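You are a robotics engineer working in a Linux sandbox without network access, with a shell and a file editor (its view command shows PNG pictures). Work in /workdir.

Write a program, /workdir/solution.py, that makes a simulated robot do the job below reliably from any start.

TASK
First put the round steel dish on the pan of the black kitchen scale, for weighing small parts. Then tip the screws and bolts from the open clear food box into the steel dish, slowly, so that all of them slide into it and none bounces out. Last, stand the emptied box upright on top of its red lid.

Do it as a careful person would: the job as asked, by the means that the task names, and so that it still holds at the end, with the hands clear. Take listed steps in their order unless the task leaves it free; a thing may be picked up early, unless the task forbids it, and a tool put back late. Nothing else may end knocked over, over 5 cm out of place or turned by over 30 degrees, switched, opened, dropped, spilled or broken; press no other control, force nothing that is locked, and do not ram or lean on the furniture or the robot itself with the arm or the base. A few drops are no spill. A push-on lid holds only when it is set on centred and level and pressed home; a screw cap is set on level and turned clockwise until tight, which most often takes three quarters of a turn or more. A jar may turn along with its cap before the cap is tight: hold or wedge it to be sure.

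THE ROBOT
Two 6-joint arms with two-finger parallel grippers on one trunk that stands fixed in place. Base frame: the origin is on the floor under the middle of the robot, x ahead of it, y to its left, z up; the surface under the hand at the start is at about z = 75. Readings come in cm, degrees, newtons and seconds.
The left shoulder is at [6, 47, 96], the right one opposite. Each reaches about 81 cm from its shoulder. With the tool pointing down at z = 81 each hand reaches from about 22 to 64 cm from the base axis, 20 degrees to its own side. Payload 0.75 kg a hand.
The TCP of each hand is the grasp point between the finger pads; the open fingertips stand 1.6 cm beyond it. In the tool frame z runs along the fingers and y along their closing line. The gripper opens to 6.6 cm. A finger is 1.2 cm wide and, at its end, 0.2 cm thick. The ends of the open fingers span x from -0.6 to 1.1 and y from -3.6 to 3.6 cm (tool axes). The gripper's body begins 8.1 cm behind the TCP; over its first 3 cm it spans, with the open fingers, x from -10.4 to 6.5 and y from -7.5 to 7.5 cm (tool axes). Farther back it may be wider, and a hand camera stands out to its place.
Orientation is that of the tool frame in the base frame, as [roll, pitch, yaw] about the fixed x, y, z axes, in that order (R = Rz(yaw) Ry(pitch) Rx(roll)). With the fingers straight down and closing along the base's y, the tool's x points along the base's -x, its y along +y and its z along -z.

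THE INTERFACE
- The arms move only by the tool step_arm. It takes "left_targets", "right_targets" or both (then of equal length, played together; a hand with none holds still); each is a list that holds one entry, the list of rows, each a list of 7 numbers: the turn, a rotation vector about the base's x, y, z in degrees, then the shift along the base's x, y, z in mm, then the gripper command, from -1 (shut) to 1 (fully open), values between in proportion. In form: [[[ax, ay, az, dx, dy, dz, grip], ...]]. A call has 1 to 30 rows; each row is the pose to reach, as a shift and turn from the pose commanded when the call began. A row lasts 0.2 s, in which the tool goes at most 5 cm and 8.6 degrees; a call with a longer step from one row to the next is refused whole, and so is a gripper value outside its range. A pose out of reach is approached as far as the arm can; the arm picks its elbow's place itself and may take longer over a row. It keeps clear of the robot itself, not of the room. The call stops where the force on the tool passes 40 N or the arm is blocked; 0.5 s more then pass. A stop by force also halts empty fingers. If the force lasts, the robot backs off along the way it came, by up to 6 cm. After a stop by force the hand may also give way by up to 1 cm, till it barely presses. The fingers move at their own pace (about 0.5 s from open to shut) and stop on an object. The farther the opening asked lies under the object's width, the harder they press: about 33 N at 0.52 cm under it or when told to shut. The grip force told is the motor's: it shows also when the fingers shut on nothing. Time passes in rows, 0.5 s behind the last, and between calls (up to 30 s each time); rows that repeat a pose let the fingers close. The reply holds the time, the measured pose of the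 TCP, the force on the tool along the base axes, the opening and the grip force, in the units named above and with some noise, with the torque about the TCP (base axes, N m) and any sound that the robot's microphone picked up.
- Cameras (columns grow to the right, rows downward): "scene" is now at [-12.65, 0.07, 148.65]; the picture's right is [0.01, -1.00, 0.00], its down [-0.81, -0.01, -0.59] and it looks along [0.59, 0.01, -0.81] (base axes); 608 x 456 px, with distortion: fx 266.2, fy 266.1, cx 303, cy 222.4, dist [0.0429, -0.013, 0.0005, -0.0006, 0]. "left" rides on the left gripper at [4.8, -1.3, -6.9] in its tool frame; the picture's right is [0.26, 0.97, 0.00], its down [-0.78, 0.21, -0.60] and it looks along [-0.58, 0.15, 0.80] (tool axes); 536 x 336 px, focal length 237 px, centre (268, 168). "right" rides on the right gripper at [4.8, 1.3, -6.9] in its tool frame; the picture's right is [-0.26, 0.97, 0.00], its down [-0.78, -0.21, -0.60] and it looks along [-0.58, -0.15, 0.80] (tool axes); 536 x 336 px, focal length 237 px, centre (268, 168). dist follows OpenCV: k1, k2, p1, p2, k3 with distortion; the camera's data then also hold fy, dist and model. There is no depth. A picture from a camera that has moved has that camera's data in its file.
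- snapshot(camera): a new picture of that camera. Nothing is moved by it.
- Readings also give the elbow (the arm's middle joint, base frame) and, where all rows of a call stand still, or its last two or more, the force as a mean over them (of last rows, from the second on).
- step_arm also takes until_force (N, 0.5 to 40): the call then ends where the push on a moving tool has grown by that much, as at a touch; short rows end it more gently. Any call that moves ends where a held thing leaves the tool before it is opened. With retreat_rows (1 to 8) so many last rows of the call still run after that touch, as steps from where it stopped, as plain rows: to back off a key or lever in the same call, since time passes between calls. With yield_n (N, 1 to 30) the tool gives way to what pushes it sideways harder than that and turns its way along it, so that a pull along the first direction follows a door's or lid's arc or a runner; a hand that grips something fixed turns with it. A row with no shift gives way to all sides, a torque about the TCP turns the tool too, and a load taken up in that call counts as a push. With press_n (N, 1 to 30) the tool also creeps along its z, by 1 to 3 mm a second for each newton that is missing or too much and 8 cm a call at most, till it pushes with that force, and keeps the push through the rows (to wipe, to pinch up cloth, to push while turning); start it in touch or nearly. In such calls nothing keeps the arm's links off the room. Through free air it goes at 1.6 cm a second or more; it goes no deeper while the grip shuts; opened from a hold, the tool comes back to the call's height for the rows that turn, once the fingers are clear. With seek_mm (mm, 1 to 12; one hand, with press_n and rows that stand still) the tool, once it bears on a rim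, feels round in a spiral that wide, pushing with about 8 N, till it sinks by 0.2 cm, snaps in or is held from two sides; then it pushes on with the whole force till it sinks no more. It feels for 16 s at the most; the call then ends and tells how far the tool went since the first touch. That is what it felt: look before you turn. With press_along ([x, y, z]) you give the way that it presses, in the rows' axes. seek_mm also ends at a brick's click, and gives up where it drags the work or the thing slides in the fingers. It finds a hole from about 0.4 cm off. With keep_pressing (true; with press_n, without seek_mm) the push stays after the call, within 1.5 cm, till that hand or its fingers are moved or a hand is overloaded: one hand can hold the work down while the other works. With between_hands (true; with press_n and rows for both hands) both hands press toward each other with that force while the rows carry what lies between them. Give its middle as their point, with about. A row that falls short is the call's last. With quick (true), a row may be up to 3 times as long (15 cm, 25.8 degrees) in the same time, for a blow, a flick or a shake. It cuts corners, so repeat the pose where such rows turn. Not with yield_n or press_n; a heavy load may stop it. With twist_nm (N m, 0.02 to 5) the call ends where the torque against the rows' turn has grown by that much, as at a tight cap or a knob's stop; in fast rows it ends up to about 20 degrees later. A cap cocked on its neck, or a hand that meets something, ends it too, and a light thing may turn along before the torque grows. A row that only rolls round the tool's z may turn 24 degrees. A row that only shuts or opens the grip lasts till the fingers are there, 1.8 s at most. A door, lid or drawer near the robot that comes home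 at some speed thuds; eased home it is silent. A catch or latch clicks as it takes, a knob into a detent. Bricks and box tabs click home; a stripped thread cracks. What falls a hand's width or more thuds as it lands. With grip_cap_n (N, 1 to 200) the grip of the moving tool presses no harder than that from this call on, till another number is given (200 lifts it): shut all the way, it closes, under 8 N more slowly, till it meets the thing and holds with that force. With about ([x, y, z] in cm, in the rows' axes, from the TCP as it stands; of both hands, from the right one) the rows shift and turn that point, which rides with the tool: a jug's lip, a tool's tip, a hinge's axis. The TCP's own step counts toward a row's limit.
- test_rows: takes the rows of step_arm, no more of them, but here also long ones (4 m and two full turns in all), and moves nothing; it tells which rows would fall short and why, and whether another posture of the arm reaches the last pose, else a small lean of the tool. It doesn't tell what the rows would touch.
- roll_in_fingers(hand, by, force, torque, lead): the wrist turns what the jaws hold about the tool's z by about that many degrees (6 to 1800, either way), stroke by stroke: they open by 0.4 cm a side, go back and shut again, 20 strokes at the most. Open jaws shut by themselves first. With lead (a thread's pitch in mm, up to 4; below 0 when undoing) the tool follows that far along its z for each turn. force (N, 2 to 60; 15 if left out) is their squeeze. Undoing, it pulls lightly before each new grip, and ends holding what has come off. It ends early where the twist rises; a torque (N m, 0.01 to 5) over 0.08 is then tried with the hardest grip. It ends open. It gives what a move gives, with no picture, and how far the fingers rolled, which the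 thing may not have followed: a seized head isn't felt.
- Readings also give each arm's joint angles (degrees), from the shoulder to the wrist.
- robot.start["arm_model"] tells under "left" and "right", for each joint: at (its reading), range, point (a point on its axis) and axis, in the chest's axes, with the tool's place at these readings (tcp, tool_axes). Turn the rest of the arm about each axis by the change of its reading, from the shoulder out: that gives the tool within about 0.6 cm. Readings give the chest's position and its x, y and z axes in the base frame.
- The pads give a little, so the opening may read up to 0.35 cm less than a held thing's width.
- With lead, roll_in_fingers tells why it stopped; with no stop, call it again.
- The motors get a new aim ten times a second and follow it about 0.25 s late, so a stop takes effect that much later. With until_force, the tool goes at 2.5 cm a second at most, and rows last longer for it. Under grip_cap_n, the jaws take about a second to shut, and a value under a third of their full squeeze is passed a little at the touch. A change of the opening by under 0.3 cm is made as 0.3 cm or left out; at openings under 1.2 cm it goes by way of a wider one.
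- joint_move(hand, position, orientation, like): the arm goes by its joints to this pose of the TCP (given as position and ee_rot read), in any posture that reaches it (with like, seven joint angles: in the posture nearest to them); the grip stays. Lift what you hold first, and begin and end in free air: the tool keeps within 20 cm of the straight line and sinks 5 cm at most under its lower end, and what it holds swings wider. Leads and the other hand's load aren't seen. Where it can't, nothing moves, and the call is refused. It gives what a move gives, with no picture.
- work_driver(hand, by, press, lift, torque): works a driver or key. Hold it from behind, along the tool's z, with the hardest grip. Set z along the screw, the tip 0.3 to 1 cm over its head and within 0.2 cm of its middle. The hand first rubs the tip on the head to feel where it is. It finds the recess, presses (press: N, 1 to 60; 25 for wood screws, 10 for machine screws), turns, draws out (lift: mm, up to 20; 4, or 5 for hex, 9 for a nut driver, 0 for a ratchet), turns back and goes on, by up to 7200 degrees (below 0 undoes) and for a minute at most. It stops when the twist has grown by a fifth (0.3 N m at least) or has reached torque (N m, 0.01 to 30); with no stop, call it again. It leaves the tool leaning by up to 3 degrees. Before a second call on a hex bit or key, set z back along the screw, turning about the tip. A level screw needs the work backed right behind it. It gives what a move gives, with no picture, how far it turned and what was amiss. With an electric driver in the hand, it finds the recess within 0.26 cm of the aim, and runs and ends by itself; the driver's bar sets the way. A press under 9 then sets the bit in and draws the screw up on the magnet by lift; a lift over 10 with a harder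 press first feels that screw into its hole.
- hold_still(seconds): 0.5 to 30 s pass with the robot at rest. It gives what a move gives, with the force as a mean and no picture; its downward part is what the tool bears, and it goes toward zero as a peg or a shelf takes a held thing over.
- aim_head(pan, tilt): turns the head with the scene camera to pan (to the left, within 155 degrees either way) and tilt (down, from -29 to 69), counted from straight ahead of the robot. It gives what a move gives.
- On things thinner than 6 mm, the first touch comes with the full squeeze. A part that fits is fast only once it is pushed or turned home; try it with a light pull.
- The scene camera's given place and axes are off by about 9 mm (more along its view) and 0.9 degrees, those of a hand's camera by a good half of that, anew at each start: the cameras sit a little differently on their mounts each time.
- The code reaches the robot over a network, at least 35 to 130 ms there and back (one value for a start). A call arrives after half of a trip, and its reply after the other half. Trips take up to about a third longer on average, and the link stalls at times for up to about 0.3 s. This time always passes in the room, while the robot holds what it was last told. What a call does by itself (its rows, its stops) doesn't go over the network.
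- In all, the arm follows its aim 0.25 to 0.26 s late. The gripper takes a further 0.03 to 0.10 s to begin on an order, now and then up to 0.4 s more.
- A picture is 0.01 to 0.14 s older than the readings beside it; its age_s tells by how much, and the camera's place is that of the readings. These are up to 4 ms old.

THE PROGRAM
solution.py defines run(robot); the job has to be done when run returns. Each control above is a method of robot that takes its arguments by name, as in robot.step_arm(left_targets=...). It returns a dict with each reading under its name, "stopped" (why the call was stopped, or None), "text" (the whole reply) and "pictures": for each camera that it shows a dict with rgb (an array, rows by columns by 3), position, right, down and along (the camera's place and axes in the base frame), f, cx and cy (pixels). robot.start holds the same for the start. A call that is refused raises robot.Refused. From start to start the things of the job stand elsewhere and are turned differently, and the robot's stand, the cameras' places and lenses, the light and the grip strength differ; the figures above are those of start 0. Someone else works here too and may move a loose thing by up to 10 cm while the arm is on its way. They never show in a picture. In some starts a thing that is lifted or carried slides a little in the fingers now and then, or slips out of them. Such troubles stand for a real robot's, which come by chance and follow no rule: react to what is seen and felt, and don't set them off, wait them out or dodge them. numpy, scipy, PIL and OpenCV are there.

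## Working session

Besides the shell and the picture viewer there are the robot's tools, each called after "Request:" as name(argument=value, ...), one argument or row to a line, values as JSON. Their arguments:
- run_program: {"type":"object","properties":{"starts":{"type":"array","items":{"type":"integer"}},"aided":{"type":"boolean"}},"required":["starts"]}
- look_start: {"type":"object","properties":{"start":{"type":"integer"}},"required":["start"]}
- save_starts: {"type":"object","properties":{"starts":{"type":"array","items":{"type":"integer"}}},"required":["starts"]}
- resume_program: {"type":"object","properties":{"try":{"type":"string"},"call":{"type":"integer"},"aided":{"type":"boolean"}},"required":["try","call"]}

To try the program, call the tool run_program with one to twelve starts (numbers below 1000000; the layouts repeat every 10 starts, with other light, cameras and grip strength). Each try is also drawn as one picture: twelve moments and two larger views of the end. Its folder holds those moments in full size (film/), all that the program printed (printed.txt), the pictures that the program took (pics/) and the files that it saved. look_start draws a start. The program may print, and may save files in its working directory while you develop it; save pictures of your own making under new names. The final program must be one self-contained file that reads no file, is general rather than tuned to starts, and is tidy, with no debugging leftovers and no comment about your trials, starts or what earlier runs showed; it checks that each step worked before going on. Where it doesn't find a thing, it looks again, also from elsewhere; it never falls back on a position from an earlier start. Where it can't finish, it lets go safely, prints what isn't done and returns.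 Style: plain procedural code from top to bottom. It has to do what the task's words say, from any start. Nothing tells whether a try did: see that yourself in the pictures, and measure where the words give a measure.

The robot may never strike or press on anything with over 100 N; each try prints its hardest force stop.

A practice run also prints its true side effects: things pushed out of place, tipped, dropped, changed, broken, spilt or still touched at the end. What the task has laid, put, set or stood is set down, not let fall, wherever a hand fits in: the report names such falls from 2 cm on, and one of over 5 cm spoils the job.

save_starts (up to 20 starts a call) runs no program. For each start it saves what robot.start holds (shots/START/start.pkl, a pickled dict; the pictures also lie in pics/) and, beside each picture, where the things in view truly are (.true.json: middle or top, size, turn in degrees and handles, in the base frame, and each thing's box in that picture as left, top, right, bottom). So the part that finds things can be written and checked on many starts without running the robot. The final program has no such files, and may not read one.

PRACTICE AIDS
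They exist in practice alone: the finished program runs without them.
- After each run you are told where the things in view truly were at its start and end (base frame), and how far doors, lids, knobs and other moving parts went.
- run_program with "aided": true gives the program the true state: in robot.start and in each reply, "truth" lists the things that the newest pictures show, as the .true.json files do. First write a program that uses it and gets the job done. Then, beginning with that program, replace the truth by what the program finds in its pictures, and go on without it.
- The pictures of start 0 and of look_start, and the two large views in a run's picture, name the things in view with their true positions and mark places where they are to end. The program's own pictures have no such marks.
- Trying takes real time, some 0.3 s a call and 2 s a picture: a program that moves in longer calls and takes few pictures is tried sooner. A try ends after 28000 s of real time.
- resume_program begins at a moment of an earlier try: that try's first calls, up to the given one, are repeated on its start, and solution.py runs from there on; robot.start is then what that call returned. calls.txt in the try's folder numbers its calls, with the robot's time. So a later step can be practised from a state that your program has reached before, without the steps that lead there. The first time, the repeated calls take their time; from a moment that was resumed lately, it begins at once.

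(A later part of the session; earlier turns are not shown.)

```bash
cd /workdir; sed -n 421,900p dev/main.py
```

```text
    return x, inv(information)


def observe(world, view, names):
    """Learn from those of the things that show about where they are believed to be; return them."""
    for name in names:
        single_out(world, view, name)
    x = search(world, view, names)
    seen = [name for name in names if quality(world, view, name, x) > SHAPES[name]['least']]
    if seen:
        world['x'], world['P'] = refine(world, view, seen, x)
    return seen


def sweep(world, view, name):
    """The few likeliest poses of a thing that stands anywhere within its hand's reach."""
    camera = camera_pose(world, view, world['x'])
    step = 3.5 * (camera[2, 3] - TABLE) / view['f']
    ahead, across = np.arange(22, 68, step), np.arange(*SHAPES[name]['span'], step)
    headings = {'dish': [0], 'scale': np.arange(-90, 90, 10)}.get(name, np.arange(-110, 70, 10))
    grid = np.reshape(np.meshgrid(ahead, across, 0, 0, 0, headings), (6, -1)).T
    if name == 'box':
        grid = grid[outside(world, 'scale', grid[:, :2]) > 3]
    grid[:, 2] = footing(world, name, grid[:, :2])
    score = np.concatenate([support(view, name, inv(camera) @ twist(part), 0, 20)[0]
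                            for part in np.array_split(grid, len(grid) // 2000 + 1)])
    poses = []
    for _ in range(3):
        best = grid[score.argmax()]
        poses.append(twist(best))
        score[norm(grid[:, :2] - best[:2], axis=1) < 6] = -1
    return poses


def locate(world, view, name, anywhere=False):
    """Find a standing thing where it was, near there, or anywhere; tell whether it was found."""
    single_out(world, view, name)
    starts = [(thing_pose(world, name), spread) for spread in (0, 4) if name in world['things']]
    if anywhere:
        starts += [(start, 2) for start in sweep(world, view, name)]
    results = []
    for start, spread in starts:
        trial = dict(world, **{key: world[key].copy() for key in ('x', 'P', 'things')})
        if spread:
            believe_standing(trial, name, start, spread)
        x = search(trial, view, [name])
        if spread:
            loosen(trial, name, [10, 10, 0, 0, 0, 0])
        edge, _ = support(view, name, seen_pose(trial, view, name, x), 2, 120)
        doubt = 1.3 if spread else 1
        results.append((edge / doubt, quality(trial, view, name, x) / doubt, trial, x))
    _, fit, trial, x = max(results, key=lambda result: result[0])
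    if fit < SHAPES[name]['least']:
        return False
    world['things'] = trial['things']
    world['x'], world['P'] = refine(trial, view, [name], x)
    return True


def follow(world, view, name):
    """See how a held thing lies in the fingers now, since it may have slid."""
    loosen(world, name, {'dish': [.1, .1, .4, 3, 3, 1], 'box': [.5, .03, .5, .5, 2, .5]}[name])
    observe(world, view, [name])


def shows_screws(world, view):
    """Whether dark specks lie on the floor of the held box, seen from above against the bare table."""
    T = seen_pose(world, view, 'box', world['x'])
    ring = surface('box', 40)[0][:40] * [.97, .94, 1]
    floor = np.zeros(view['clear'].shape, np.uint8)
    cv2.fillConvexPoly(floor, cv2.convexHull(np.int32(project(view, T, np.r_[ring, ring + [0, 0, .5]]))), 1)
    hand = T @ inv(thing_pose(world, 'box')) @ hand_pose(world, 'left')
    tip, root = project(view, hand, np.array([[0, 0, 1.6], [0, 0, -8]])).astype(int).tolist()
    cv2.line(floor, tip, root, 0, int(3 * view['f'] / norm(T[:3, 3])))
    blue = cv2.GaussianBlur(np.ascontiguousarray(view['rgb'][..., 2]), (0, 0), 1)
    around = np.minimum(cv2.morphologyEx(blue, cv2.MORPH_CLOSE, np.ones((9, 9))), cv2.medianBlur(blue, 15))
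    return np.sum((blue < .77 * around) & (floor > 0) & view['clear']) > 8


# ---------------------------------------------------------------- moving

def holds(world, hand):
    return .1 < world['reading'][hand + '_opening'] < 1.5


def nudge(world, hand, way, count, lever=np.zeros(3), **options):
    """Shift and turn a hand by `way` in so many rows; return why it was stopped, if it was.

    The turn is about the point from which `lever` leads to the TCP. The rows lead each joint by as
    much as friction will hold it back.
    """
    angles, lag = joint_angles(world, hand), world['lag'][hand]
    J = jacobian(world, hand, angles)
    rows, last, lead = [], np.zeros(6), J @ lag
    for part in np.linspace(0, way, count + 1)[1:]:
        part[:3] += twist(part)[:3, :3] @ lever - lever
        change, last = np.linalg.pinv(J, 1e-3) @ (part - last), part
        angles = angles + change
        lag = np.clip(lag + np.clip(10 * change, -FRICTION, FRICTION), -FRICTION, FRICTION)
        J = jacobian(world, hand, angles)
        row = part + J @ lag - lead
        rows.append([*row[3:].tolist(), *(10 * row[:3]).tolist(), world['grip'][hand]])
    world['reading'] = world['robot'].step_arm(**{hand + '_targets': [rows]}, **options)
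    world['lag'][hand] = 0 * lag if world['reading']['stopped'] else lag
    return world['reading']['stopped']


def set_grip(world, hand, command):
    world['grip'][hand] = command
    nudge(world, hand, np.zeros(6), 4)


def move(world, hand, goal, load=None, fixes=0, speed=2.5, spin=5):
    """Bring a hand, or its load, to a pose. Each leg and fix starts from where it has really got to."""
    def here():
        return thing_pose(world, load) if load else hand_pose(world, hand)

    def parts(way, shift, angle):
        return int(max(norm(way[:3]) / shift, norm(way[3:]) / angle)) + 1

    for legs in [*range(parts(difference(here(), goal), 15, 30), 0, -1), *[1] * fixes]:
        way = difference(here(), goal) / legs
        if parts(way, .35, 1.5) == 1:
            break
        lever = (hand_pose(world, hand) - here())[:3, 3]
        stopped = nudge(world, hand, way, min(30, parts(way, speed, spin) + 1), lever)
        if stopped or (load and not holds(world, hand)):
            raise Setback(stopped or f'the {load} has left the hand')


def carry(world, name, goal, fixes=0, speed=2, spin=5):
    move(world, HANDS[name], goal, name, fixes, speed, spin)


def park(world, hand):
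    """Take a hand straight up, then out to its side, clear of the scene camera's view."""
    here = hand_pose(world, hand)
    move(world, hand, pose((0, 0, max(0, TABLE + 19 - here[2, 3]))) @ here)
    move(world, hand, pose((25, 40 * SIDE[hand], TABLE + 30), downward(0)))


def look(world, camera):
    world['reading'] = world['robot'].hold_still(seconds=.5)
    return read_picture(world, camera, world['robot'].snapshot(camera=camera)['pictures'][camera])


def look_at(world, hand, target, angles, distance):
    """Look at a point with a hand's camera, from as near to this stance as the arm reaches."""
    side, rotation = SIDE[hand], downward(*angles)
    in_sight = np.array([4.8, -1.3 * side, -6.9]) + distance * np.array([-.35, .09 * side, .93])
    position = target - rotation @ in_sight
    shoulder_to_wrist = position - 20 * rotation[:, 2] - (6, 47 * side, 96)
    position -= shoulder_to_wrist * max(0, 1 - 57 / norm(shoulder_to_wrist))
    move(world, hand, pose(position, rotation))
    return look(world, hand)


def look_at_held_box(world):
    """The right hand's camera looks across into the box that the left hand holds."""
    target = thing_pose(world, 'box')[:3, 3] + (1, 0, 2)
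    reach = target[:2] - (6, -47)
    bearing = np.degrees(np.arctan2(reach[1], reach[0]))
    pitch = np.interp(norm(reach), (70, 90), (15, 40))
    return look_at(world, 'right', target, (bearing + 10, pitch, 0), 28)


# ---------------------------------------------------------------- finding the things

def seek(world, name):
    """Look round for a thing with the camera of the hand on its side, then straight at its likeliest place."""
    def glance(target):
        view = look_at(world, hand, target, (-25 * SIDE[hand], 15, 0), 38)
        if name == 'box':
            # From close by, the edges of the lid would pass for the rim of the box.
            view['clear'] &= ~grow(view['red'], 3)
        return view

    hand = 'left' if name in ('lid', 'box') else 'right'
    for x, y in ((36, 22), (52, 22), (40, 0), (42, 40)):
        park(world, hand)
        view = glance(np.array([x, y * SIDE[hand], TABLE]))
        single_out(world, view, name)
        if locate(world, glance(sweep(world, view, name)[0][:3, 3]), name, anywhere=True):
            park(world, hand)
            return
    world['things'].pop(name, None)
    raise Setback(f'the {name} is not to be seen')


def survey(world):
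    """With both hands out of the way, see where each thing stands."""
    for hand in SIDE:
        park(world, hand)
    world['robot'].aim_head(pan=0, tilt=42)
    view = look(world, 'scene')
    for name in SHAPES:
        if not locate(world, view, name, anywhere=True):
            seek(world, name)


def calibrate(world):
    """Each hand looks at the things from very different stances, which shows up its joints' errors."""
    stances = {'left': [(0, 25, 10), (-80, 15, 10), (10, -20, -45), (60, -10, -10)],
               'right': [(70, 10, 0), (0, -15, 45), (0, 10, 15)]}
    for hand, neighbour in (('left', 'lid'), ('right', 'dish')):
        target = .73 * seat(world, 'dish')[:3, 3] + .27 * thing_pose(world, neighbour)[:3, 3]
        good = [len(observe(world, look_at(world, hand, target, angles, 31), list(SHAPES))) > 1
                for angles in stances[hand]]
        park(world, hand)
        if sum(good) < 2:
            raise Setback(f'the {hand} camera does not show the things where they should be')
    world['calibrated'] = True


# ---------------------------------------------------------------- taking and setting down

def close_in(world, name):
    """Bring the open hand over a thing in two stages; tell whether it stayed where it was expected."""
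    hand = HANDS[name]
    for standoff in ((4.5, 3.3, -12), (0, 0, -6)):
        expected = grip_pose(world, name)
        move(world, hand, expected @ pose(standoff), fixes=1)
        if not locate(world, look(world, hand), name):
            survey(world)
            return False
        if norm(difference(expected, grip_pose(world, name))[:3]) > 1.5:
            return False
    return True


def pick_up(world, name):
    hand = HANDS[name]
    if not any(close_in(world, name) for _ in range(4)):
        raise Setback(f'the {name} does not stay in one place')
    move(world, hand, grip_pose(world, name), fixes=3, speed=1)
    world['taken_from'][name] = level(thing_pose(world, name))
    set_grip(world, hand, -1)
    believe_held(world, name)
    if not holds(world, hand):
        raise Setback(f'the fingers missed the wall of the {name}')
    carry(world, name, level(thing_pose(world, name), 4.3), fixes=2, speed=1)


def let_go(world, name):
    hand = HANDS[name]
    fallen = not holds(world, hand)
    believe_standing(world, name, thing_pose(world, name), 2 if fallen else 1, fallen)
    set_grip(world, hand, -.3)
    move(world, hand, hand_pose(world, hand) @ pose((0, 0, -8)))
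    set_grip(world, hand, 1)


def feel_down(world, hand, depth, force):
    """Lower a hand till it meets this force. It is set going first, so that friction is not taken for it."""
    down = np.array([0, 0, -1, 0, 0, 0])
    return nudge(world, hand, .4 * down, 3) or nudge(world, hand, depth * down, 25, until_force=force)


def set_down(world, name, goal):
    """Lower a thing from above its place till it touches, then let go."""
    hand = HANDS[name]
    carry(world, name, level(goal, 1.6), fixes=1, speed=.7)
    for force in (5, 8):
        if not feel_down(world, hand, 4, force):
            raise Setback(f'the {name} met nothing under it')
        if thing_pose(world, name)[2, 3] < goal[2, 3] + .8:
            break
    let_go(world, name)


def bring_over_pan(world):
    """Cross the scale's edge in short steps, since a dish that sags in the fingers would shove it along."""
    over = level(seat(world, 'dish'), 4.7)
    for aside in (13, 10.5, 8):
        carry(world, 'dish', pose((0, -aside, 0)) @ over)
        found = locate(world, look(world, 'scene'), 'scale')
        if not found or norm(difference(over, seat(world, 'dish'))[:2]) > 1:
            raise Setback('the scale does not stay in its place')
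    carry(world, 'dish', over)


def set_on_seat(world, name, watch):
    """Carry a thing over its seat, line it up by the views that `watch` gives, and set it down."""
    base = SEATS[name][0]
    for _ in range(4):
        carry(world, name, level(seat(world, name), 3), fixes=2)
        view = watch(world)
        follow(world, view, name)
        if not locate(world, view, base):
            raise Setback(f'the {base} is not where it was')
        if norm(difference(thing_pose(world, name), seat(world, name))[:2]) < .6:
            break
    set_down(world, name, seat(world, name))


def make_safe(world):
    """Take the hands away, the empty one first. What is held is put back, or else lowered where it is."""
    failures = (Setback, world['robot'].Refused)
    for name in sorted(HANDS, key=lambda name: name in world['holder']):
        hand = HANDS[name]
        with suppress(*failures):
            if name in world['holder'] and holds(world, hand):
                here, place = thing_pose(world, name), world['taken_from'][name]
                height = here[2, 3] - place[2, 3]
                rise = 3 if name == 'box' else max(0, 5 - height)
                carry(world, name, pose((0, 0, rise)) @ here, fixes=1, speed=1)
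                carry(world, name, level(place, np.clip(height + rise, 4, 9)), fixes=2, speed=1.5)
                set_down(world, name, place)
        with suppress(*failures):
            if name in world['holder']:
                if holds(world, hand):
                    feel_down(world, hand, 15, 10)
                let_go(world, name)
        with suppress(*failures):
            set_grip(world, hand, 1)
            park(world, hand)


# ---------------------------------------------------------------- pouring

def pouring_pose(world, tilt, height):
    """The box tilted over a corner, its lowest point so high over the dish's foot.

    While it is not yet steep it keeps off to its own side; from then on the corner's edge, down
    which the screws slide, is centred over the dish.
    """
    rotation = turn('zyz', -45, tilt, 60)
    corner = np.array([(7.37, 3.77, 6.1), (6.2, 2.8, 0)]) @ rotation.T
    aim = thing_pose(world, 'dish')[:3, 3] + (-.5, -.8, height) + max(0, 1 - tilt / 55) * np.array([-2, 22, 0])
    return pose(aim - np.r_[corner[:, :2].mean(0), corner[:, 2].min()], rotation)


def pour(world):
    """Dip a corner of the box into the dish and tilt it on slowly, while the right hand's camera watches."""
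    high, low = 7, 3.4
    watching = pose(thing_pose(world, 'dish')[:3, 3] + (4, -16, 14), downward(112, 18))
    move(world, 'right', watching, fixes=1)
    follow(world, look(world, 'right'), 'box')
    carry(world, 'box', level(thing_pose(world, 'box'), 3), speed=1)
    for tilt in (5, 15, 30, 45, 60):
        carry(world, 'box', pouring_pose(world, tilt, high), speed=1, spin=2)
    view = look(world, 'right')
    if not observe(world, view, ['dish']):
        raise Setback('the dish is not where it was')
    follow(world, view, 'box')
    carry(world, 'box', pouring_pose(world, 60, low), fixes=3, speed=.5)
    for tilt in range(65, 125, 5):
        if tilt % 10:
            follow(world, look(world, 'right'), 'box')
        carry(world, 'box', pouring_pose(world, tilt, low), speed=.4, spin=1)
    world['robot'].hold_still(seconds=1.5)
    carry(world, 'box', pouring_pose(world, 120, high + 1), fixes=2, speed=1)
    for tilt in (100, 80, 60, 35, 10):
        carry(world, 'box', pouring_pose(world, tilt, high + 1), spin=4)


def is_empty(world):
    """Hold the box level over the bare table where it stood, and look into it."""
    x, y = world['taken_from']['box'][:2, 3]
    place = pose((x, max(y + 2, thing_pose(world, 'dish')[1, 3] + 21), TABLE), turn('z', -90))
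    carry(world, 'box', level(place, 8))
    carry(world, 'box', level(place, 5), fixes=1)
    view = look_at_held_box(world)
    follow(world, view, 'box')
    return not shows_screws(world, view)


# ---------------------------------------------------------------- the job

def do_job(world):
    """Do those steps that are still open, checking each."""
    survey(world)
    if not world['calibrated']:
        calibrate(world)

    if not is_seated(world, 'dish'):
        pick_up(world, 'dish')
        bring_over_pan(world)
        set_on_seat(world, 'dish', lambda world: look(world, 'scene'))
        survey(world)
        if not is_seated(world, 'dish'):
            raise Setback('the dish does not stand well on the pan')

    if not (world['emptied'] and is_seated(world, 'box')):
        pick_up(world, 'box')
        for _ in range(3):
            if not world['emptied']:
                pour(world)
                world['emptied'] = is_empty(world)
        set_on_seat(world, 'box', look_at_held_box)
        survey(world)
        if not (is_seated(world, 'dish') and is_seated(world, 'box')):
            raise Setback('the dish or the box does not stand well')


def run(robot):
    world = new_world(robot)
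    for attempt in range(6):
        if attempt in (2, 4):
            # After repeated setbacks the beliefs themselves are in doubt, so all is measured anew.
            world = dict(new_world(robot), reading=world['reading'], emptied=world['emptied'])
        try:
            do_job(world)
            break
        except (Setback, robot.Refused) as problem:
            print('Setback:', problem)
            make_safe(world)
    steps = {'the dish was not seen on the pan': is_seated(world, 'dish'),
             'the box was not seen empty': world['emptied'],
             'the box was not seen upright on its lid': is_seated(world, 'box')}
    missing = [complaint for complaint, done in steps.items() if not done]
    print('Not done: ' + '; '.join(missing) if missing else 'Done.')
```

Request:
run_program(
  starts=[310,421,532,643,754,865,976,1087,1198,1209,1311,1421],
)

```text
start 310: the program ran to its end; ended at 302 s after 191 calls; force stops 0; side effects: none; picture: runs/034_start310/film.png
truly, at the start (base frame, cm): steel parts dish middle [36.4, -27.5, 77.1], turned -144.0 degrees; kitchen scale pan top [41.8, -1.0, 76.8], turned -90.0 degrees; food box middle [38.0, 18.0, 78.0], turned 0.0 degrees; steel bolt middle [38.3, 19.2, 75.6], turned -90.0 degrees; brass bolt middle [35.2, 19.2, 75.6], turned -90.0 degrees; nylon wing screw middle [41.0, 18.0, 75.7], turned -90.0 degrees; nylon wing screw middle [32.6, 17.1, 75.7], turned -90.0 degrees; lid middle [57.0, 19.9, 76.3], turned -90.0 degrees; kitchen scale tare button middle [31.4, -6.5, 76.9], slid to -0.0 (shut 0.0, open 0.2); kitchen scale middle [40.0, -1.0, 75.9], turned -90.0 degrees; pliers middle [55.8, -21.7, 75.8], turned -118.0 degrees
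truly, at the end (base frame, cm): steel parts dish middle [41.4, -0.8, 78.9], turned -146.0 degrees; kitchen scale pan top [41.8, -1.0, 76.8], turned -90.0 degrees; food box middle [57.1, 19.6, 80.1], turned -91.0 degrees; steel bolt middle [41.5, 1.8, 78.5], turned 115.0 degrees; brass bolt middle [42.3, 4.2, 78.4], turned 143.0 degrees; nylon wing screw middle [44.6, 1.5, 78.5], turned -55.0 degrees; nylon wing screw middle [43.0, 2.8, 78.5], turned 94.0 degrees; lid middle [57.0, 19.9, 76.3], turned -90.0 degrees; foam repair panel middle [55.0, -43.5, 75.8], turned -76.0 degrees; kitchen scale tare button middle [31.4, -6.5, 76.9], slid to -0.0 (shut 0.0, open 0.2)
truly, parts that move: kitchen scale tare button slides from 0 (shut) to 2 (open) mm: -0 at the start, -0 to -0 on the way, -0 at the end; servo tester power button slides from 0 (shut) to 2 (open) mm: -0 at the start, -0 to -0 on the way, -0 at the end; servo tester knob turns from -120 (shut) to 120 (open) degrees: -120 at the start, -120 to -120 on the way, -120 at the end; servo arm turns from -60 (shut) to 60 (open) degrees: -60 at the start, -60 to -60 on the way, -60 at the end; compartment box lid turns from 0 (shut) to 181 (open) degrees: 181 at the start, 181 to 181 on the way, 181 at the end
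Done.

start 421: the program ran to its end; ended at 282 s after 182 calls; force stops 0; side effects: none; picture: runs/034_start421/film.png
truly, at the start (base frame, cm): steel parts dish middle [33.8, -27.7, 77.1], turned 20.0 degrees; kitchen scale pan top [41.8, -1.0, 76.8], turned -90.0 degrees; food box middle [38.0, 18.0, 78.0], turned 0.0 degrees; steel bolt middle [38.3, 19.2, 75.6], turned -90.0 degrees; brass bolt middle [35.2, 19.2, 75.6], turned -90.0 degrees; nylon wing screw middle [41.0, 18.0, 75.7], turned -90.0 degrees; nylon wing screw middle [32.6, 17.1, 75.7], turned -90.0 degrees; lid middle [57.0, 19.9, 76.3], turned -90.0 degrees; kitchen scale middle [40.0, -1.0, 75.9], turned -90.0 degrees; kitchen scale tare button middle [31.4, -6.5, 76.9], slid to -0.0 (shut 0.0, open 0.2)
truly, at the end (base frame, cm): steel parts dish middle [41.7, -0.8, 78.9], turned 25.0 degrees; kitchen scale pan top [41.8, -1.0, 76.8], turned -90.0 degrees; food box middle [57.0, 19.7, 80.1], turned -91.0 degrees; steel bolt middle [41.7, 2.6, 78.5], turned 175.0 degrees; brass bolt middle [44.0, 3.8, 78.7], turned -22.0 degrees; nylon wing screw middle [39.1, 3.4, 78.5], turned 103.0 degrees; nylon wing screw middle [44.5, 4.3, 78.5], turned 51.0 degrees; lid middle [57.0, 19.9, 76.3], turned -90.0 degrees; foam repair panel middle [55.0, -43.5, 75.8], turned -76.0 degrees; kitchen scale tare button middle [31.4, -6.5, 76.9], slid to -0.0 (shut 0.0, open 0.2)
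truly, parts that move: kitchen scale tare button slides from 0 (shut) to 2 (open) mm: -0 at the start, -0 to -0 on the way, -0 at the end; servo tester knob turns from -120 (shut) to 120 (open) degrees: -120 at the start, -120 to -120 on the way, -120 at the end; servo tester power button slides from 0 (shut) to 2 (open) mm: -0 at the start, -0 to -0 on the way, -0 at the end; servo arm turns from -60 (shut) to 60 (open) degrees: -60 at the start, -60 to -60 on the way, -60 at the end; compartment box lid turns from 0 (shut) to 181 (open) degrees: 181 at the start, 181 to 181 on the way, 181 at the end
Done.

start 532: the program ran to its end; ended at 282 s after 183 calls; force stops 0; side effects: none; picture: runs/034_start532/film.png
truly, at the start (base frame, cm): steel parts dish middle [35.2, -29.0, 77.1], turned 86.0 degrees; kitchen scale pan top [36.8, 4.0, 76.8], turned -90.0 degrees; food box middle [33.0, 23.0, 78.0], turned 0.0 degrees; steel bolt middle [33.3, 24.2, 75.6], turned -90.0 degrees; brass bolt middle [30.2, 24.2, 75.6], turned -90.0 degrees; nylon wing screw middle [36.0, 23.0, 75.7], turned -90.0 degrees; nylon wing screw middle [27.6, 22.1, 75.7], turned -90.0 degrees; lid middle [52.0, 24.9, 76.3], turned -90.0 degrees; kitchen scale middle [35.0, 4.0, 75.9], turned -90.0 degrees; kitchen scale tare button middle [26.4, -1.5, 76.9], slid to -0.0 (shut 0.0, open 0.2); pliers middle [50.8, -16.7, 75.8], turned -118.0 degrees; foam repair panel middle [50.0, -38.5, 75.8], turned -76.0 degrees; servo tester power button middle [67.2, -9.1, 77.8], slid to -0.0 (shut 0.0, open 0.2); servo tester knob middle [68.0, -14.2, 78.6], turned to -120.0 degrees (shut -120.0, open 120.0)
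truly, at the end (base frame, cm): steel parts dish middle [36.4, 4.0, 78.9], turned 87.0 degrees; kitchen scale pan top [36.8, 4.0, 76.8], turned -90.0 degrees; food box middle [52.0, 24.7, 79.8], turned -90.0 degrees; steel bolt middle [36.3, 8.2, 78.5], turned 92.0 degrees; brass bolt middle [39.2, 7.5, 78.5], turned -46.0 degrees; nylon wing screw middle [37.5, 6.0, 78.5], turned 84.0 degrees; nylon wing screw middle [39.0, 4.2, 78.5], turned 15.0 degrees; lid middle [52.0, 24.9, 76.3], turned -90.0 degrees; foam repair panel middle [50.0, -38.5, 75.8], turned -76.0 degrees
truly, parts that move: kitchen scale tare button slides from 0 (shut) to 2 (open) mm: -0 at the start, -0 to -0 on the way, -0 at the end; servo tester power button slides from 0 (shut) to 2 (open) mm: -0 at the start, -0 to -0 on the way, -0 at the end; servo tester knob turns from -120 (shut) to 120 (open) degrees: -120 at the start, -120 to -120 on the way, -120 at the end; servo arm turns from -60 (shut) to 60 (open) degrees: -60 at the start, -60 to -60 on the way, -60 at the end; compartment box lid turns from 0 (shut) to 181 (open) degrees: 181 at the start, 181 to 181 on the way, 181 at the end
Done.

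start 643: the program ran to its end; ended at 294 s after 193 calls; force stops 0; side effects: none; picture: runs/034_start643/film.png
truly, at the start (base frame, cm): steel parts dish middle [25.6, -19.9, 77.1], turned -93.0 degrees; kitchen scale pan top [36.8, 9.0, 76.8], turned -90.0 degrees; food box middle [33.0, 28.0, 78.0], turned 0.0 degrees; steel bolt middle [33.3, 29.2, 75.6], turned -90.0 degrees; brass bolt middle [30.2, 29.2, 75.6], turned -90.0 degrees; nylon wing screw middle [36.0, 28.0, 75.7], turned -90.0 degrees; nylon wing screw middle [27.6, 27.1, 75.7], turned -90.0 degrees; lid middle [52.0, 29.9, 76.3], turned -90.0 degrees; kitchen scale tare button middle [26.4, 3.5, 76.9], slid to -0.0 (shut 0.0, open 0.2); pliers middle [50.8, -11.7, 75.8], turned -118.0 degrees; kitchen scale middle [35.0, 9.0, 75.9], turned -90.0 degrees; foam repair panel middle [50.0, -33.5, 75.8], turned -76.0 degrees; servo tester knob middle [68.1, -9.1, 78.6], turned to -120.0 degrees (shut -120.0, open 120.0); servo tester power button middle [67.2, -4.1, 77.8], slid to -0.0 (shut 0.0, open 0.2)
truly, at the end (base frame, cm): steel parts dish middle [36.5, 9.0, 78.9], turned -98.0 degrees; kitchen scale pan top [36.8, 9.0, 76.8], turned -90.0 degrees; food box middle [52.2, 29.7, 80.1], turned -91.0 degrees; steel bolt middle [37.7, 13.6, 78.4], turned 60.0 degrees; brass bolt middle [37.5, 14.2, 78.7], turned -180.0 degrees; nylon wing screw middle [39.4, 13.3, 78.5], turned -132.0 degrees; nylon wing screw middle [40.1, 10.6, 78.5], turned -177.0 degrees; lid middle [52.0, 29.9, 76.3], turned -90.0 degrees; foam repair panel middle [50.0, -33.5, 75.8], turned -76.0 degrees; cleaning rag middle [51.7, -56.8, 75.3], its own corners [[43.9, -44.7, 75.3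], [39.6, -63.9, 75.3], [58.9, -68.3, 75.4], [63.3, -49.1, 75.3]], 100% lying open; kitchen scale middle [35.0, 9.0, 75.9], turned -90.0 degrees
truly, parts that move: kitchen scale tare button slides from 0 (shut) to 2 (open) mm: -0 at the start, -0 to -0 on the way, -0 at the end; servo tester knob turns from -120 (shut) to 120 (open) degrees: -120 at the start, -120 to -120 on the way, -120 at the end; servo tester power button slides from 0 (shut) to 2 (open) mm: -0 at the start, -0 to -0 on the way, -0 at the end; servo arm turns from -60 (shut) to 60 (open) degrees: -60 at the start, -60 to -60 on the way, -60 at the end; compartment box lid turns from 0 (shut) to 181 (open) degrees: 181 at the start, 181 to 181 on the way, 181 at the end
Done.

start 754: the program ran to its end; ended at 308 s after 191 calls; force stops 0; side effects: none; picture: runs/034_start754/film.png
truly, at the start (base frame, cm): steel parts dish middle [37.8, -21.3, 77.1], turned -121.0 degrees; kitchen scale pan top [41.8, -1.0, 76.8], turned -90.0 degrees; food box middle [38.0, 18.0, 78.0], turned 0.0 degrees; steel bolt middle [38.3, 19.2, 75.6], turned -90.0 degrees; brass bolt middle [35.2, 19.2, 75.6], turned -90.0 degrees; nylon wing screw middle [41.0, 18.0, 75.7], turned -90.0 degrees; nylon wing screw middle [32.6, 17.1, 75.7], turned -90.0 degrees; lid middle [57.0, 19.9, 76.3], turned -90.0 degrees; kitchen scale middle [40.0, -1.0, 75.9], turned -90.0 degrees; kitchen scale tare button middle [31.4, -6.5, 76.9], slid to -0.0 (shut 0.0, open 0.2); pliers middle [55.8, -21.7, 75.8], turned -118.0 degrees
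truly, at the end (base frame, cm): steel parts dish middle [41.6, -0.7, 78.9], turned -119.0 degrees; kitchen scale pan top [41.8, -1.0, 76.8], turned -90.0 degrees; food box middle [57.0, 19.7, 79.8], turned -90.0 degrees; steel bolt middle [39.0, 1.6, 78.5], turned 24.0 degrees; brass bolt middle [42.6, -1.8, 78.5], turned -77.0 degrees; nylon wing screw middle [45.8, -2.3, 78.5], turned 115.0 degrees; nylon wing screw middle [45.5, 1.8, 78.5], turned -7.0 degrees; lid middle [57.0, 19.9, 76.3], turned -90.0 degrees; foam repair panel middle [55.0, -43.5, 75.8], turned -76.0 degrees; kitchen scale tare button middle [31.4, -6.5, 76.9], slid to -0.0 (shut 0.0, open 0.2)
truly, parts that move: kitchen scale tare button slides from 0 (shut) to 2 (open) mm: -0 at the start, -0 to -0 on the way, -0 at the end; servo tester power button slides from 0 (shut) to 2 (open) mm: -0 at the start, -0 to -0 on the way, -0 at the end; servo tester knob turns from -120 (shut) to 120 (open) degrees: -120 at the start, -120 to -120 on the way, -120 at the end; servo arm turns from -60 (shut) to 60 (open) degrees: -60 at the start, -60 to -60 on the way, -60 at the end; compartment box lid turns from 0 (shut) to 181 (open) degrees: 181 at the start, 181 to 181 on the way, 181 at the end
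Done.

start 865: the program ran to its end; ended at 289 s after 179 calls; force stops 0; side effects: none; picture: runs/034_start865/film.png
truly, at the start (base frame, cm): steel parts dish middle [32.2, -20.5, 77.1], turned -62.0 degrees; kitchen scale pan top [36.8, 4.0, 76.8], turned -90.0 degrees; food box middle [33.0, 23.0, 78.0], turned 0.0 degrees; steel bolt middle [33.3, 24.2, 75.6], turned -90.0 degrees; brass bolt middle [30.2, 24.2, 75.6], turned -90.0 degrees; nylon wing screw middle [36.0, 23.0, 75.7], turned -90.0 degrees; nylon wing screw middle [27.6, 22.1, 75.7], turned -90.0 degrees; lid middle [52.0, 24.9, 76.3], turned -90.0 degrees; kitchen scale middle [35.0, 4.0, 75.9], turned -90.0 degrees; kitchen scale tare button middle [26.4, -1.5, 76.9], slid to -0.0 (shut 0.0, open 0.2); pliers middle [50.8, -16.7, 75.8], turned -118.0 degrees
truly, at the end (base frame, cm): steel parts dish middle [36.5, 3.9, 78.9], turned -54.0 degrees; kitchen scale pan top [36.8, 4.0, 76.8], turned -90.0 degrees; food box middle [52.2, 24.7, 80.1], turned -91.0 degrees; steel bolt middle [38.2, 8.5, 78.7], turned -92.0 degrees; brass bolt middle [37.3, 8.2, 78.4], turned -20.0 degrees; nylon wing screw middle [41.7, 1.5, 78.5], turned 163.0 degrees; nylon wing screw middle [40.4, 7.6, 78.5], turned -156.0 degrees; lid middle [52.0, 24.9, 76.3], turned -90.0 degrees; foam repair panel middle [50.0, -38.5, 75.8], turned -76.0 degrees
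truly, parts that move: kitchen scale tare button slides from 0 (shut) to 2 (open) mm: -0 at the start, -0 to -0 on the way, -0 at the end; servo tester power button slides from 0 (shut) to 2 (open) mm: -0 at the start, -0 to -0 on the way, -0 at the end; servo tester knob turns from -120 (shut) to 120 (open) degrees: -120 at the start, -120 to -120 on the way, -120 at the end; servo arm turns from -60 (shut) to 60 (open) degrees: -60 at the start, -60 to -60 on the way, -60 at the end; compartment box lid turns from 0 (shut) to 181 (open) degrees: 181 at the start, 181 to 181 on the way, 181 at the end
Done.

start 976: the program ran to its end; ended at 298 s after 182 calls; force stops 0; side effects: none; picture: runs/034_start976/film.png
truly, at the start (base frame, cm): steel parts dish middle [33.6, -28.5, 77.1], turned 33.0 degrees; kitchen scale pan top [41.8, -1.0, 76.8], turned -90.0 degrees; food box middle [38.0, 18.0, 78.0], turned 0.0 degrees; steel bolt middle [38.3, 19.2, 75.6], turned -90.0 degrees; brass bolt middle [35.2, 19.2, 75.6], turned -90.0 degrees; nylon wing screw middle [41.0, 18.0, 75.7], turned -90.0 degrees; nylon wing screw middle [32.6, 17.1, 75.7], turned -90.0 degrees; lid middle [57.0, 19.9, 76.3], turned -90.0 degrees; kitchen scale middle [40.0, -1.0, 75.9], turned -90.0 degrees; kitchen scale tare button middle [31.4, -6.5, 76.9], slid to -0.0 (shut 0.0, open 0.2)
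truly, at the end (base frame, cm): steel parts dish middle [41.6, -0.8, 78.9], turned 33.0 degrees; kitchen scale pan top [41.8, -1.0, 76.8], turned -90.0 degrees; food box middle [57.1, 19.8, 80.1], turned -91.0 degrees; steel bolt middle [45.5, 2.0, 78.5], turned 177.0 degrees; brass bolt middle [42.6, 2.0, 78.5], turned 16.0 degrees; nylon wing screw middle [43.7, 2.9, 78.5], turned -170.0 degrees; nylon wing screw middle [39.9, 2.8, 78.5], turned -88.0 degrees; lid middle [57.0, 19.9, 76.3], turned -90.0 degrees; foam repair panel middle [55.0, -43.5, 75.8], turned -76.0 degrees; kitchen scale tare button middle [31.4, -6.5, 76.9], slid to -0.0 (shut 0.0, open 0.2)
truly, parts that move: kitchen scale tare button slides from 0 (shut) to 2 (open) mm: -0 at the start, -0 to -0 on the way, -0 at the end; servo tester knob turns from -120 (shut) to 120 (open) degrees: -120 at the start, -120 to -120 on the way, -120 at the end; servo tester power button slides from 0 (shut) to 2 (open) mm: -0 at the start, -0 to -0 on the way, -0 at the end; servo arm turns from -60 (shut) to 60 (open) degrees: -60 at the start, -60 to -60 on the way, -60 at the end; compartment box lid turns from 0 (shut) to 181 (open) degrees: 181 at the start, 181 to 181 on the way, 181 at the end
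Done.

start 1087: the program ran to its end; ended at 290 s after 184 calls; force stops 0; side effects: none; picture: runs/034_start1087/film.png
truly, at the start (base frame, cm): steel parts dish middle [38.0, -27.2, 77.1], turned -119.0 degrees; kitchen scale pan top [41.8, -1.0, 76.8], turned -90.0 degrees; food box middle [38.0, 18.0, 78.0], turned 0.0 degrees; steel bolt middle [38.3, 19.2, 75.6], turned -90.0 degrees; brass bolt middle [35.2, 19.2, 75.6], turned -90.0 degrees; nylon wing screw middle [41.0, 18.0, 75.7], turned -90.0 degrees; nylon wing screw middle [32.6, 17.1, 75.7], turned -90.0 degrees; lid middle [57.0, 19.9, 76.3], turned -90.0 degrees; kitchen scale tare button middle [31.4, -6.5, 76.9], slid to -0.0 (shut 0.0, open 0.2); kitchen scale middle [40.0, -1.0, 75.9], turned -90.0 degrees; pliers middle [55.8, -21.7, 75.8], turned -118.0 degrees
truly, at the end (base frame, cm): steel parts dish middle [41.2, -0.4, 78.9], turned -123.0 degrees; kitchen scale pan top [41.8, -1.0, 76.8], turned -90.0 degrees; food box middle [57.0, 19.7, 80.0], turned -91.0 degrees; steel bolt middle [40.2, 3.8, 78.5], turned 97.0 degrees; brass bolt middle [42.8, 3.0, 78.5], turned -7.0 degrees; nylon wing screw middle [44.9, 2.5, 78.5], turned -173.0 degrees; nylon wing screw middle [41.9, -0.6, 78.5], turned 87.0 degrees; lid middle [57.0, 20.0, 76.3], turned -90.0 degrees; foam repair panel middle [55.0, -43.5, 75.8], turned -76.0 degrees; kitchen scale tare button middle [31.4, -6.5, 76.9], slid to -0.0 (shut 0.0, open 0.2)
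truly, parts that move: kitchen scale tare button slides from 0 (shut) to 2 (open) mm: -0 at the start, -0 to -0 on the way, -0 at the end; servo tester power button slides from 0 (shut) to 2 (open) mm: -0 at the start, -0 to -0 on the way, -0 at the end; servo tester knob turns from -120 (shut) to 120 (open) degrees: -120 at the start, -120 to -120 on the way, -120 at the end; servo arm turns from -60 (shut) to 60 (open) degrees: -60 at the start, -60 to -60 on the way, -60 at the end; compartment box lid turns from 0 (shut) to 181 (open) degrees: 181 at the start, 181 to 181 on the way, 181 at the end
Done.

start 1198: the program ran to its end; ended at 298 s after 186 calls; force stops 0; side effects: none; picture: runs/034_start1198/film.png
truly, at the start (base frame, cm): steel parts dish middle [29.0, -30.3, 77.1], turned -134.0 degrees; kitchen scale pan top [36.8, 4.0, 76.8], turned -90.0 degrees; food box middle [33.0, 23.0, 78.0], turned 0.0 degrees; steel bolt middle [33.3, 24.2, 75.6], turned -90.0 degrees; brass bolt middle [30.2, 24.2, 75.6], turned -90.0 degrees; nylon wing screw middle [36.0, 23.0, 75.7], turned -90.0 degrees; nylon wing screw middle [27.6, 22.1, 75.7], turned -90.0 degrees; lid middle [52.0, 24.9, 76.3], turned -90.0 degrees; kitchen scale middle [35.0, 4.0, 75.9], turned -90.0 degrees; kitchen scale tare button middle [26.4, -1.5, 76.9], slid to -0.0 (shut 0.0, open 0.2); pliers middle [50.8, -16.7, 75.8], turned -118.0 degrees
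truly, at the end (base frame, cm): steel parts dish middle [36.0, 3.6, 78.9], turned -129.0 degrees; kitchen scale pan top [36.8, 4.0, 76.8], turned -90.0 degrees; food box middle [52.0, 24.7, 79.8], turned -90.0 degrees; steel bolt middle [37.3, 8.3, 78.5], turned -65.0 degrees; brass bolt middle [39.4, 7.9, 78.4], turned -141.0 degrees; nylon wing screw middle [39.0, 4.3, 78.5], turned -47.0 degrees; nylon wing screw middle [39.3, 3.8, 78.7], turned -70.0 degrees; lid middle [52.0, 24.9, 76.3], turned -90.0 degrees; foam repair panel middle [50.0, -38.5, 75.8], turned -76.0 degrees
truly, parts that move: kitchen scale tare button slides from 0 (shut) to 2 (open) mm: -0 at the start, -0 to -0 on the way, -0 at the end; servo tester knob turns from -120 (shut) to 120 (open) degrees: -120 at the start, -120 to -120 on the way, -120 at the end; servo tester power button slides from 0 (shut) to 2 (open) mm: -0 at the start, -0 to -0 on the way, -0 at the end; compartment box lid turns from 0 (shut) to 181 (open) degrees: 181 at the start, 181 to 181 on the way, 181 at the end
Done.

start 1209: the program ran to its end; ended at 298 s after 185 calls; force stops 0; side effects: none; picture: runs/034_start1209/film.png
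truly, at the start (base frame, cm): steel parts dish middle [28.9, -25.9, 77.1], turned -179.0 degrees; kitchen scale pan top [36.8, -1.0, 76.8], turned -90.0 degrees; food box middle [33.0, 18.0, 78.0], turned 0.0 degrees; steel bolt middle [33.3, 19.2, 75.6], turned -90.0 degrees; brass bolt middle [30.2, 19.2, 75.6], turned -90.0 degrees; nylon wing screw middle [36.0, 18.0, 75.7], turned -90.0 degrees; nylon wing screw middle [27.6, 17.1, 75.7], turned -90.0 degrees; lid middle [52.0, 19.9, 76.3], turned -90.0 degrees; kitchen scale tare button middle [26.4, -6.5, 76.9], slid to -0.0 (shut 0.0, open 0.2); kitchen scale middle [35.0, -1.0, 75.9], turned -90.0 degrees; pliers middle [50.8, -21.7, 75.8], turned -118.0 degrees; servo tester knob middle [68.1, -19.1, 78.6], turned to -120.0 degrees (shut -120.0, open 120.0); foam repair panel middle [50.0, -43.5, 75.8], turned -76.0 degrees
truly, at the end (base frame, cm): steel parts dish middle [36.4, -0.9, 78.9], turned 180.0 degrees; kitchen scale pan top [36.8, -1.0, 76.8], turned -90.0 degrees; food box middle [52.1, 19.7, 80.1], turned -91.0 degrees; steel bolt middle [35.5, 1.0, 78.5], turned -130.0 degrees; brass bolt middle [36.5, 1.4, 78.4], turned 30.0 degrees; nylon wing screw middle [33.7, 2.2, 78.5], turned 18.0 degrees; nylon wing screw middle [32.8, 2.2, 78.5], turned -162.0 degrees; lid middle [52.0, 19.9, 76.3], turned -90.0 degrees; foam repair panel middle [50.0, -43.5, 75.8], turned -76.0 degrees; cross screwdriver middle [60.5, 55.6, 75.7], turned 120.0 degrees; pliers middle [50.8, -21.7, 75.8], turned -118.0 degrees; kitchen scale tare button middle [26.4, -6.5, 76.9], slid to -0.0 (shut 0.0, open 0.2)
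truly, parts that move: kitchen scale tare button slides from 0 (shut) to 2 (open) mm: -0 at the start, -0 to -0 on the way, -0 at the end; servo tester knob turns from -120 (shut) to 120 (open) degrees: -120 at the start, -120 to -120 on the way, -120 at the end; servo tester power button slides from 0 (shut) to 2 (open) mm: -0 at the start, -0 to -0 on the way, -0 at the end; servo arm turns from -60 (shut) to 60 (open) degrees: -60 at the start, -60 to -60 on the way, -60 at the end; compartment box lid turns from 0 (shut) to 181 (open) degrees: 181 at the start, 181 to 181 on the way, 181 at the end
Done.

start 1311: the program ran to its end; ended at 289 s after 180 calls; force stops 0; side effects: none; picture: runs/034_start1311/film.png
truly, at the start (base frame, cm): steel parts dish middle [33.8, -27.7, 77.1], turned 20.0 degrees; kitchen scale pan top [41.8, -1.0, 76.8], turned -90.0 degrees; food box middle [38.0, 18.0, 78.0], turned 0.0 degrees; steel bolt middle [38.3, 19.2, 75.6], turned -90.0 degrees; brass bolt middle [35.2, 19.2, 75.6], turned -90.0 degrees; nylon wing screw middle [41.0, 18.0, 75.7], turned -90.0 degrees; nylon wing screw middle [32.6, 17.1, 75.7], turned -90.0 degrees; lid middle [57.0, 19.9, 76.3], turned -90.0 degrees; kitchen scale tare button middle [31.4, -6.5, 76.9], slid to -0.0 (shut 0.0, open 0.2); kitchen scale middle [40.0, -1.0, 75.9], turned -90.0 degrees; pliers middle [55.8, -21.7, 75.8], turned -118.0 degrees
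truly, at the end (base frame, cm): steel parts dish middle [41.9, -0.7, 78.9], turned 25.0 degrees; kitchen scale pan top [41.8, -1.0, 76.8], turned -90.0 degrees; food box middle [57.0, 19.8, 80.0], turned -91.0 degrees; steel bolt middle [46.9, -1.6, 78.5], turned -37.0 degrees; brass bolt middle [45.0, 3.1, 78.7], turned 171.0 degrees; nylon wing screw middle [44.4, 3.9, 78.5], turned 79.0 degrees; nylon wing screw middle [40.2, -2.9, 78.5], turned -133.0 degrees; lid middle [57.0, 20.0, 76.3], turned -90.0 degrees; foam repair panel middle [55.0, -43.5, 75.8], turned -76.0 degrees; kitchen scale tare button middle [31.4, -6.5, 76.9], slid to -0.0 (shut 0.0, open 0.2)
truly, parts that move: kitchen scale tare button slides from 0 (shut) to 2 (open) mm: -0 at the start, -0 to -0 on the way, -0 at the end; servo tester knob turns from -120 (shut) to 120 (open) degrees: -120 at the start, -120 to -120 on the way, -120 at the end; servo tester power button slides from 0 (shut) to 2 (open) mm: -0 at the start, -0 to -0 on the way, -0 at the end; servo arm turns from -60 (shut) to 60 (open) degrees: -60 at the start, -60 to -60 on the way, -60 at the end; compartment box lid turns from 0 (shut) to 181 (open) degrees: 181 at the start, 181 to 181 on the way, 181 at the end
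Done.

start 1421: the program ran to its end; ended at 444 s after 283 calls; force stops 0; side effects: none; picture: runs/034_start1421/film.png
truly, at the start (base frame, cm): steel parts dish middle [33.8, -27.7, 77.1], turned 20.0 degrees; kitchen scale pan top [41.8, -1.0, 76.8], turned -90.0 degrees; food box middle [38.0, 18.0, 78.0], turned 0.0 degrees; steel bolt middle [38.3, 19.2, 75.6], turned -90.0 degrees; brass bolt middle [35.2, 19.2, 75.6], turned -90.0 degrees; nylon wing screw middle [41.0, 18.0, 75.7], turned -90.0 degrees; nylon wing screw middle [32.6, 17.1, 75.7], turned -90.0 degrees; lid middle [57.0, 19.9, 76.3], turned -90.0 degrees; kitchen scale tare button middle [31.4, -6.5, 76.9], slid to -0.0 (shut 0.0, open 0.2); kitchen scale middle [40.0, -1.0, 75.9], turned -90.0 degrees; pliers middle [55.8, -21.7, 75.8], turned -118.0 degrees
truly, at the end (base frame, cm): steel parts dish middle [41.7, -0.8, 78.9], turned 45.0 degrees; kitchen scale pan top [41.8, -1.0, 76.8], turned -90.0 degrees; food box middle [57.5, 19.9, 80.2], turned -90.0 degrees; steel bolt middle [41.9, 2.8, 78.4], turned -173.0 degrees; brass bolt middle [43.9, 3.8, 78.5], turned -119.0 degrees; nylon wing screw middle [42.3, 3.1, 78.7], turned 20.0 degrees; nylon wing screw middle [41.1, 3.8, 78.5], turned -108.0 degrees; lid middle [57.0, 19.9, 76.3], turned -90.0 degrees; foam repair panel middle [55.0, -43.5, 75.8], turned -76.0 degrees; kitchen scale tare button middle [31.4, -6.5, 76.9], slid to -0.0 (shut 0.0, open 0.2)
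truly, parts that move: kitchen scale tare button slides from 0 (shut) to 2 (open) mm: -0 at the start, -0 to -0 on the way, -0 at the end; servo tester knob turns from -120 (shut) to 120 (open) degrees: -120 at the start, -120 to -120 on the way, -120 at the end; servo tester power button slides from 0 (shut) to 2 (open) mm: -0 at the start, -0 to -0 on the way, -0 at the end; servo arm turns from -60 (shut) to 60 (open) degrees: -60 at the start, -60 to -60 on the way, -60 at the end; compartment box lid turns from 0 (shut) to 181 (open) degrees: 181 at the start, 181 to 181 on the way, 181 at the end
Setback: the dish is not where it was
Done.
```

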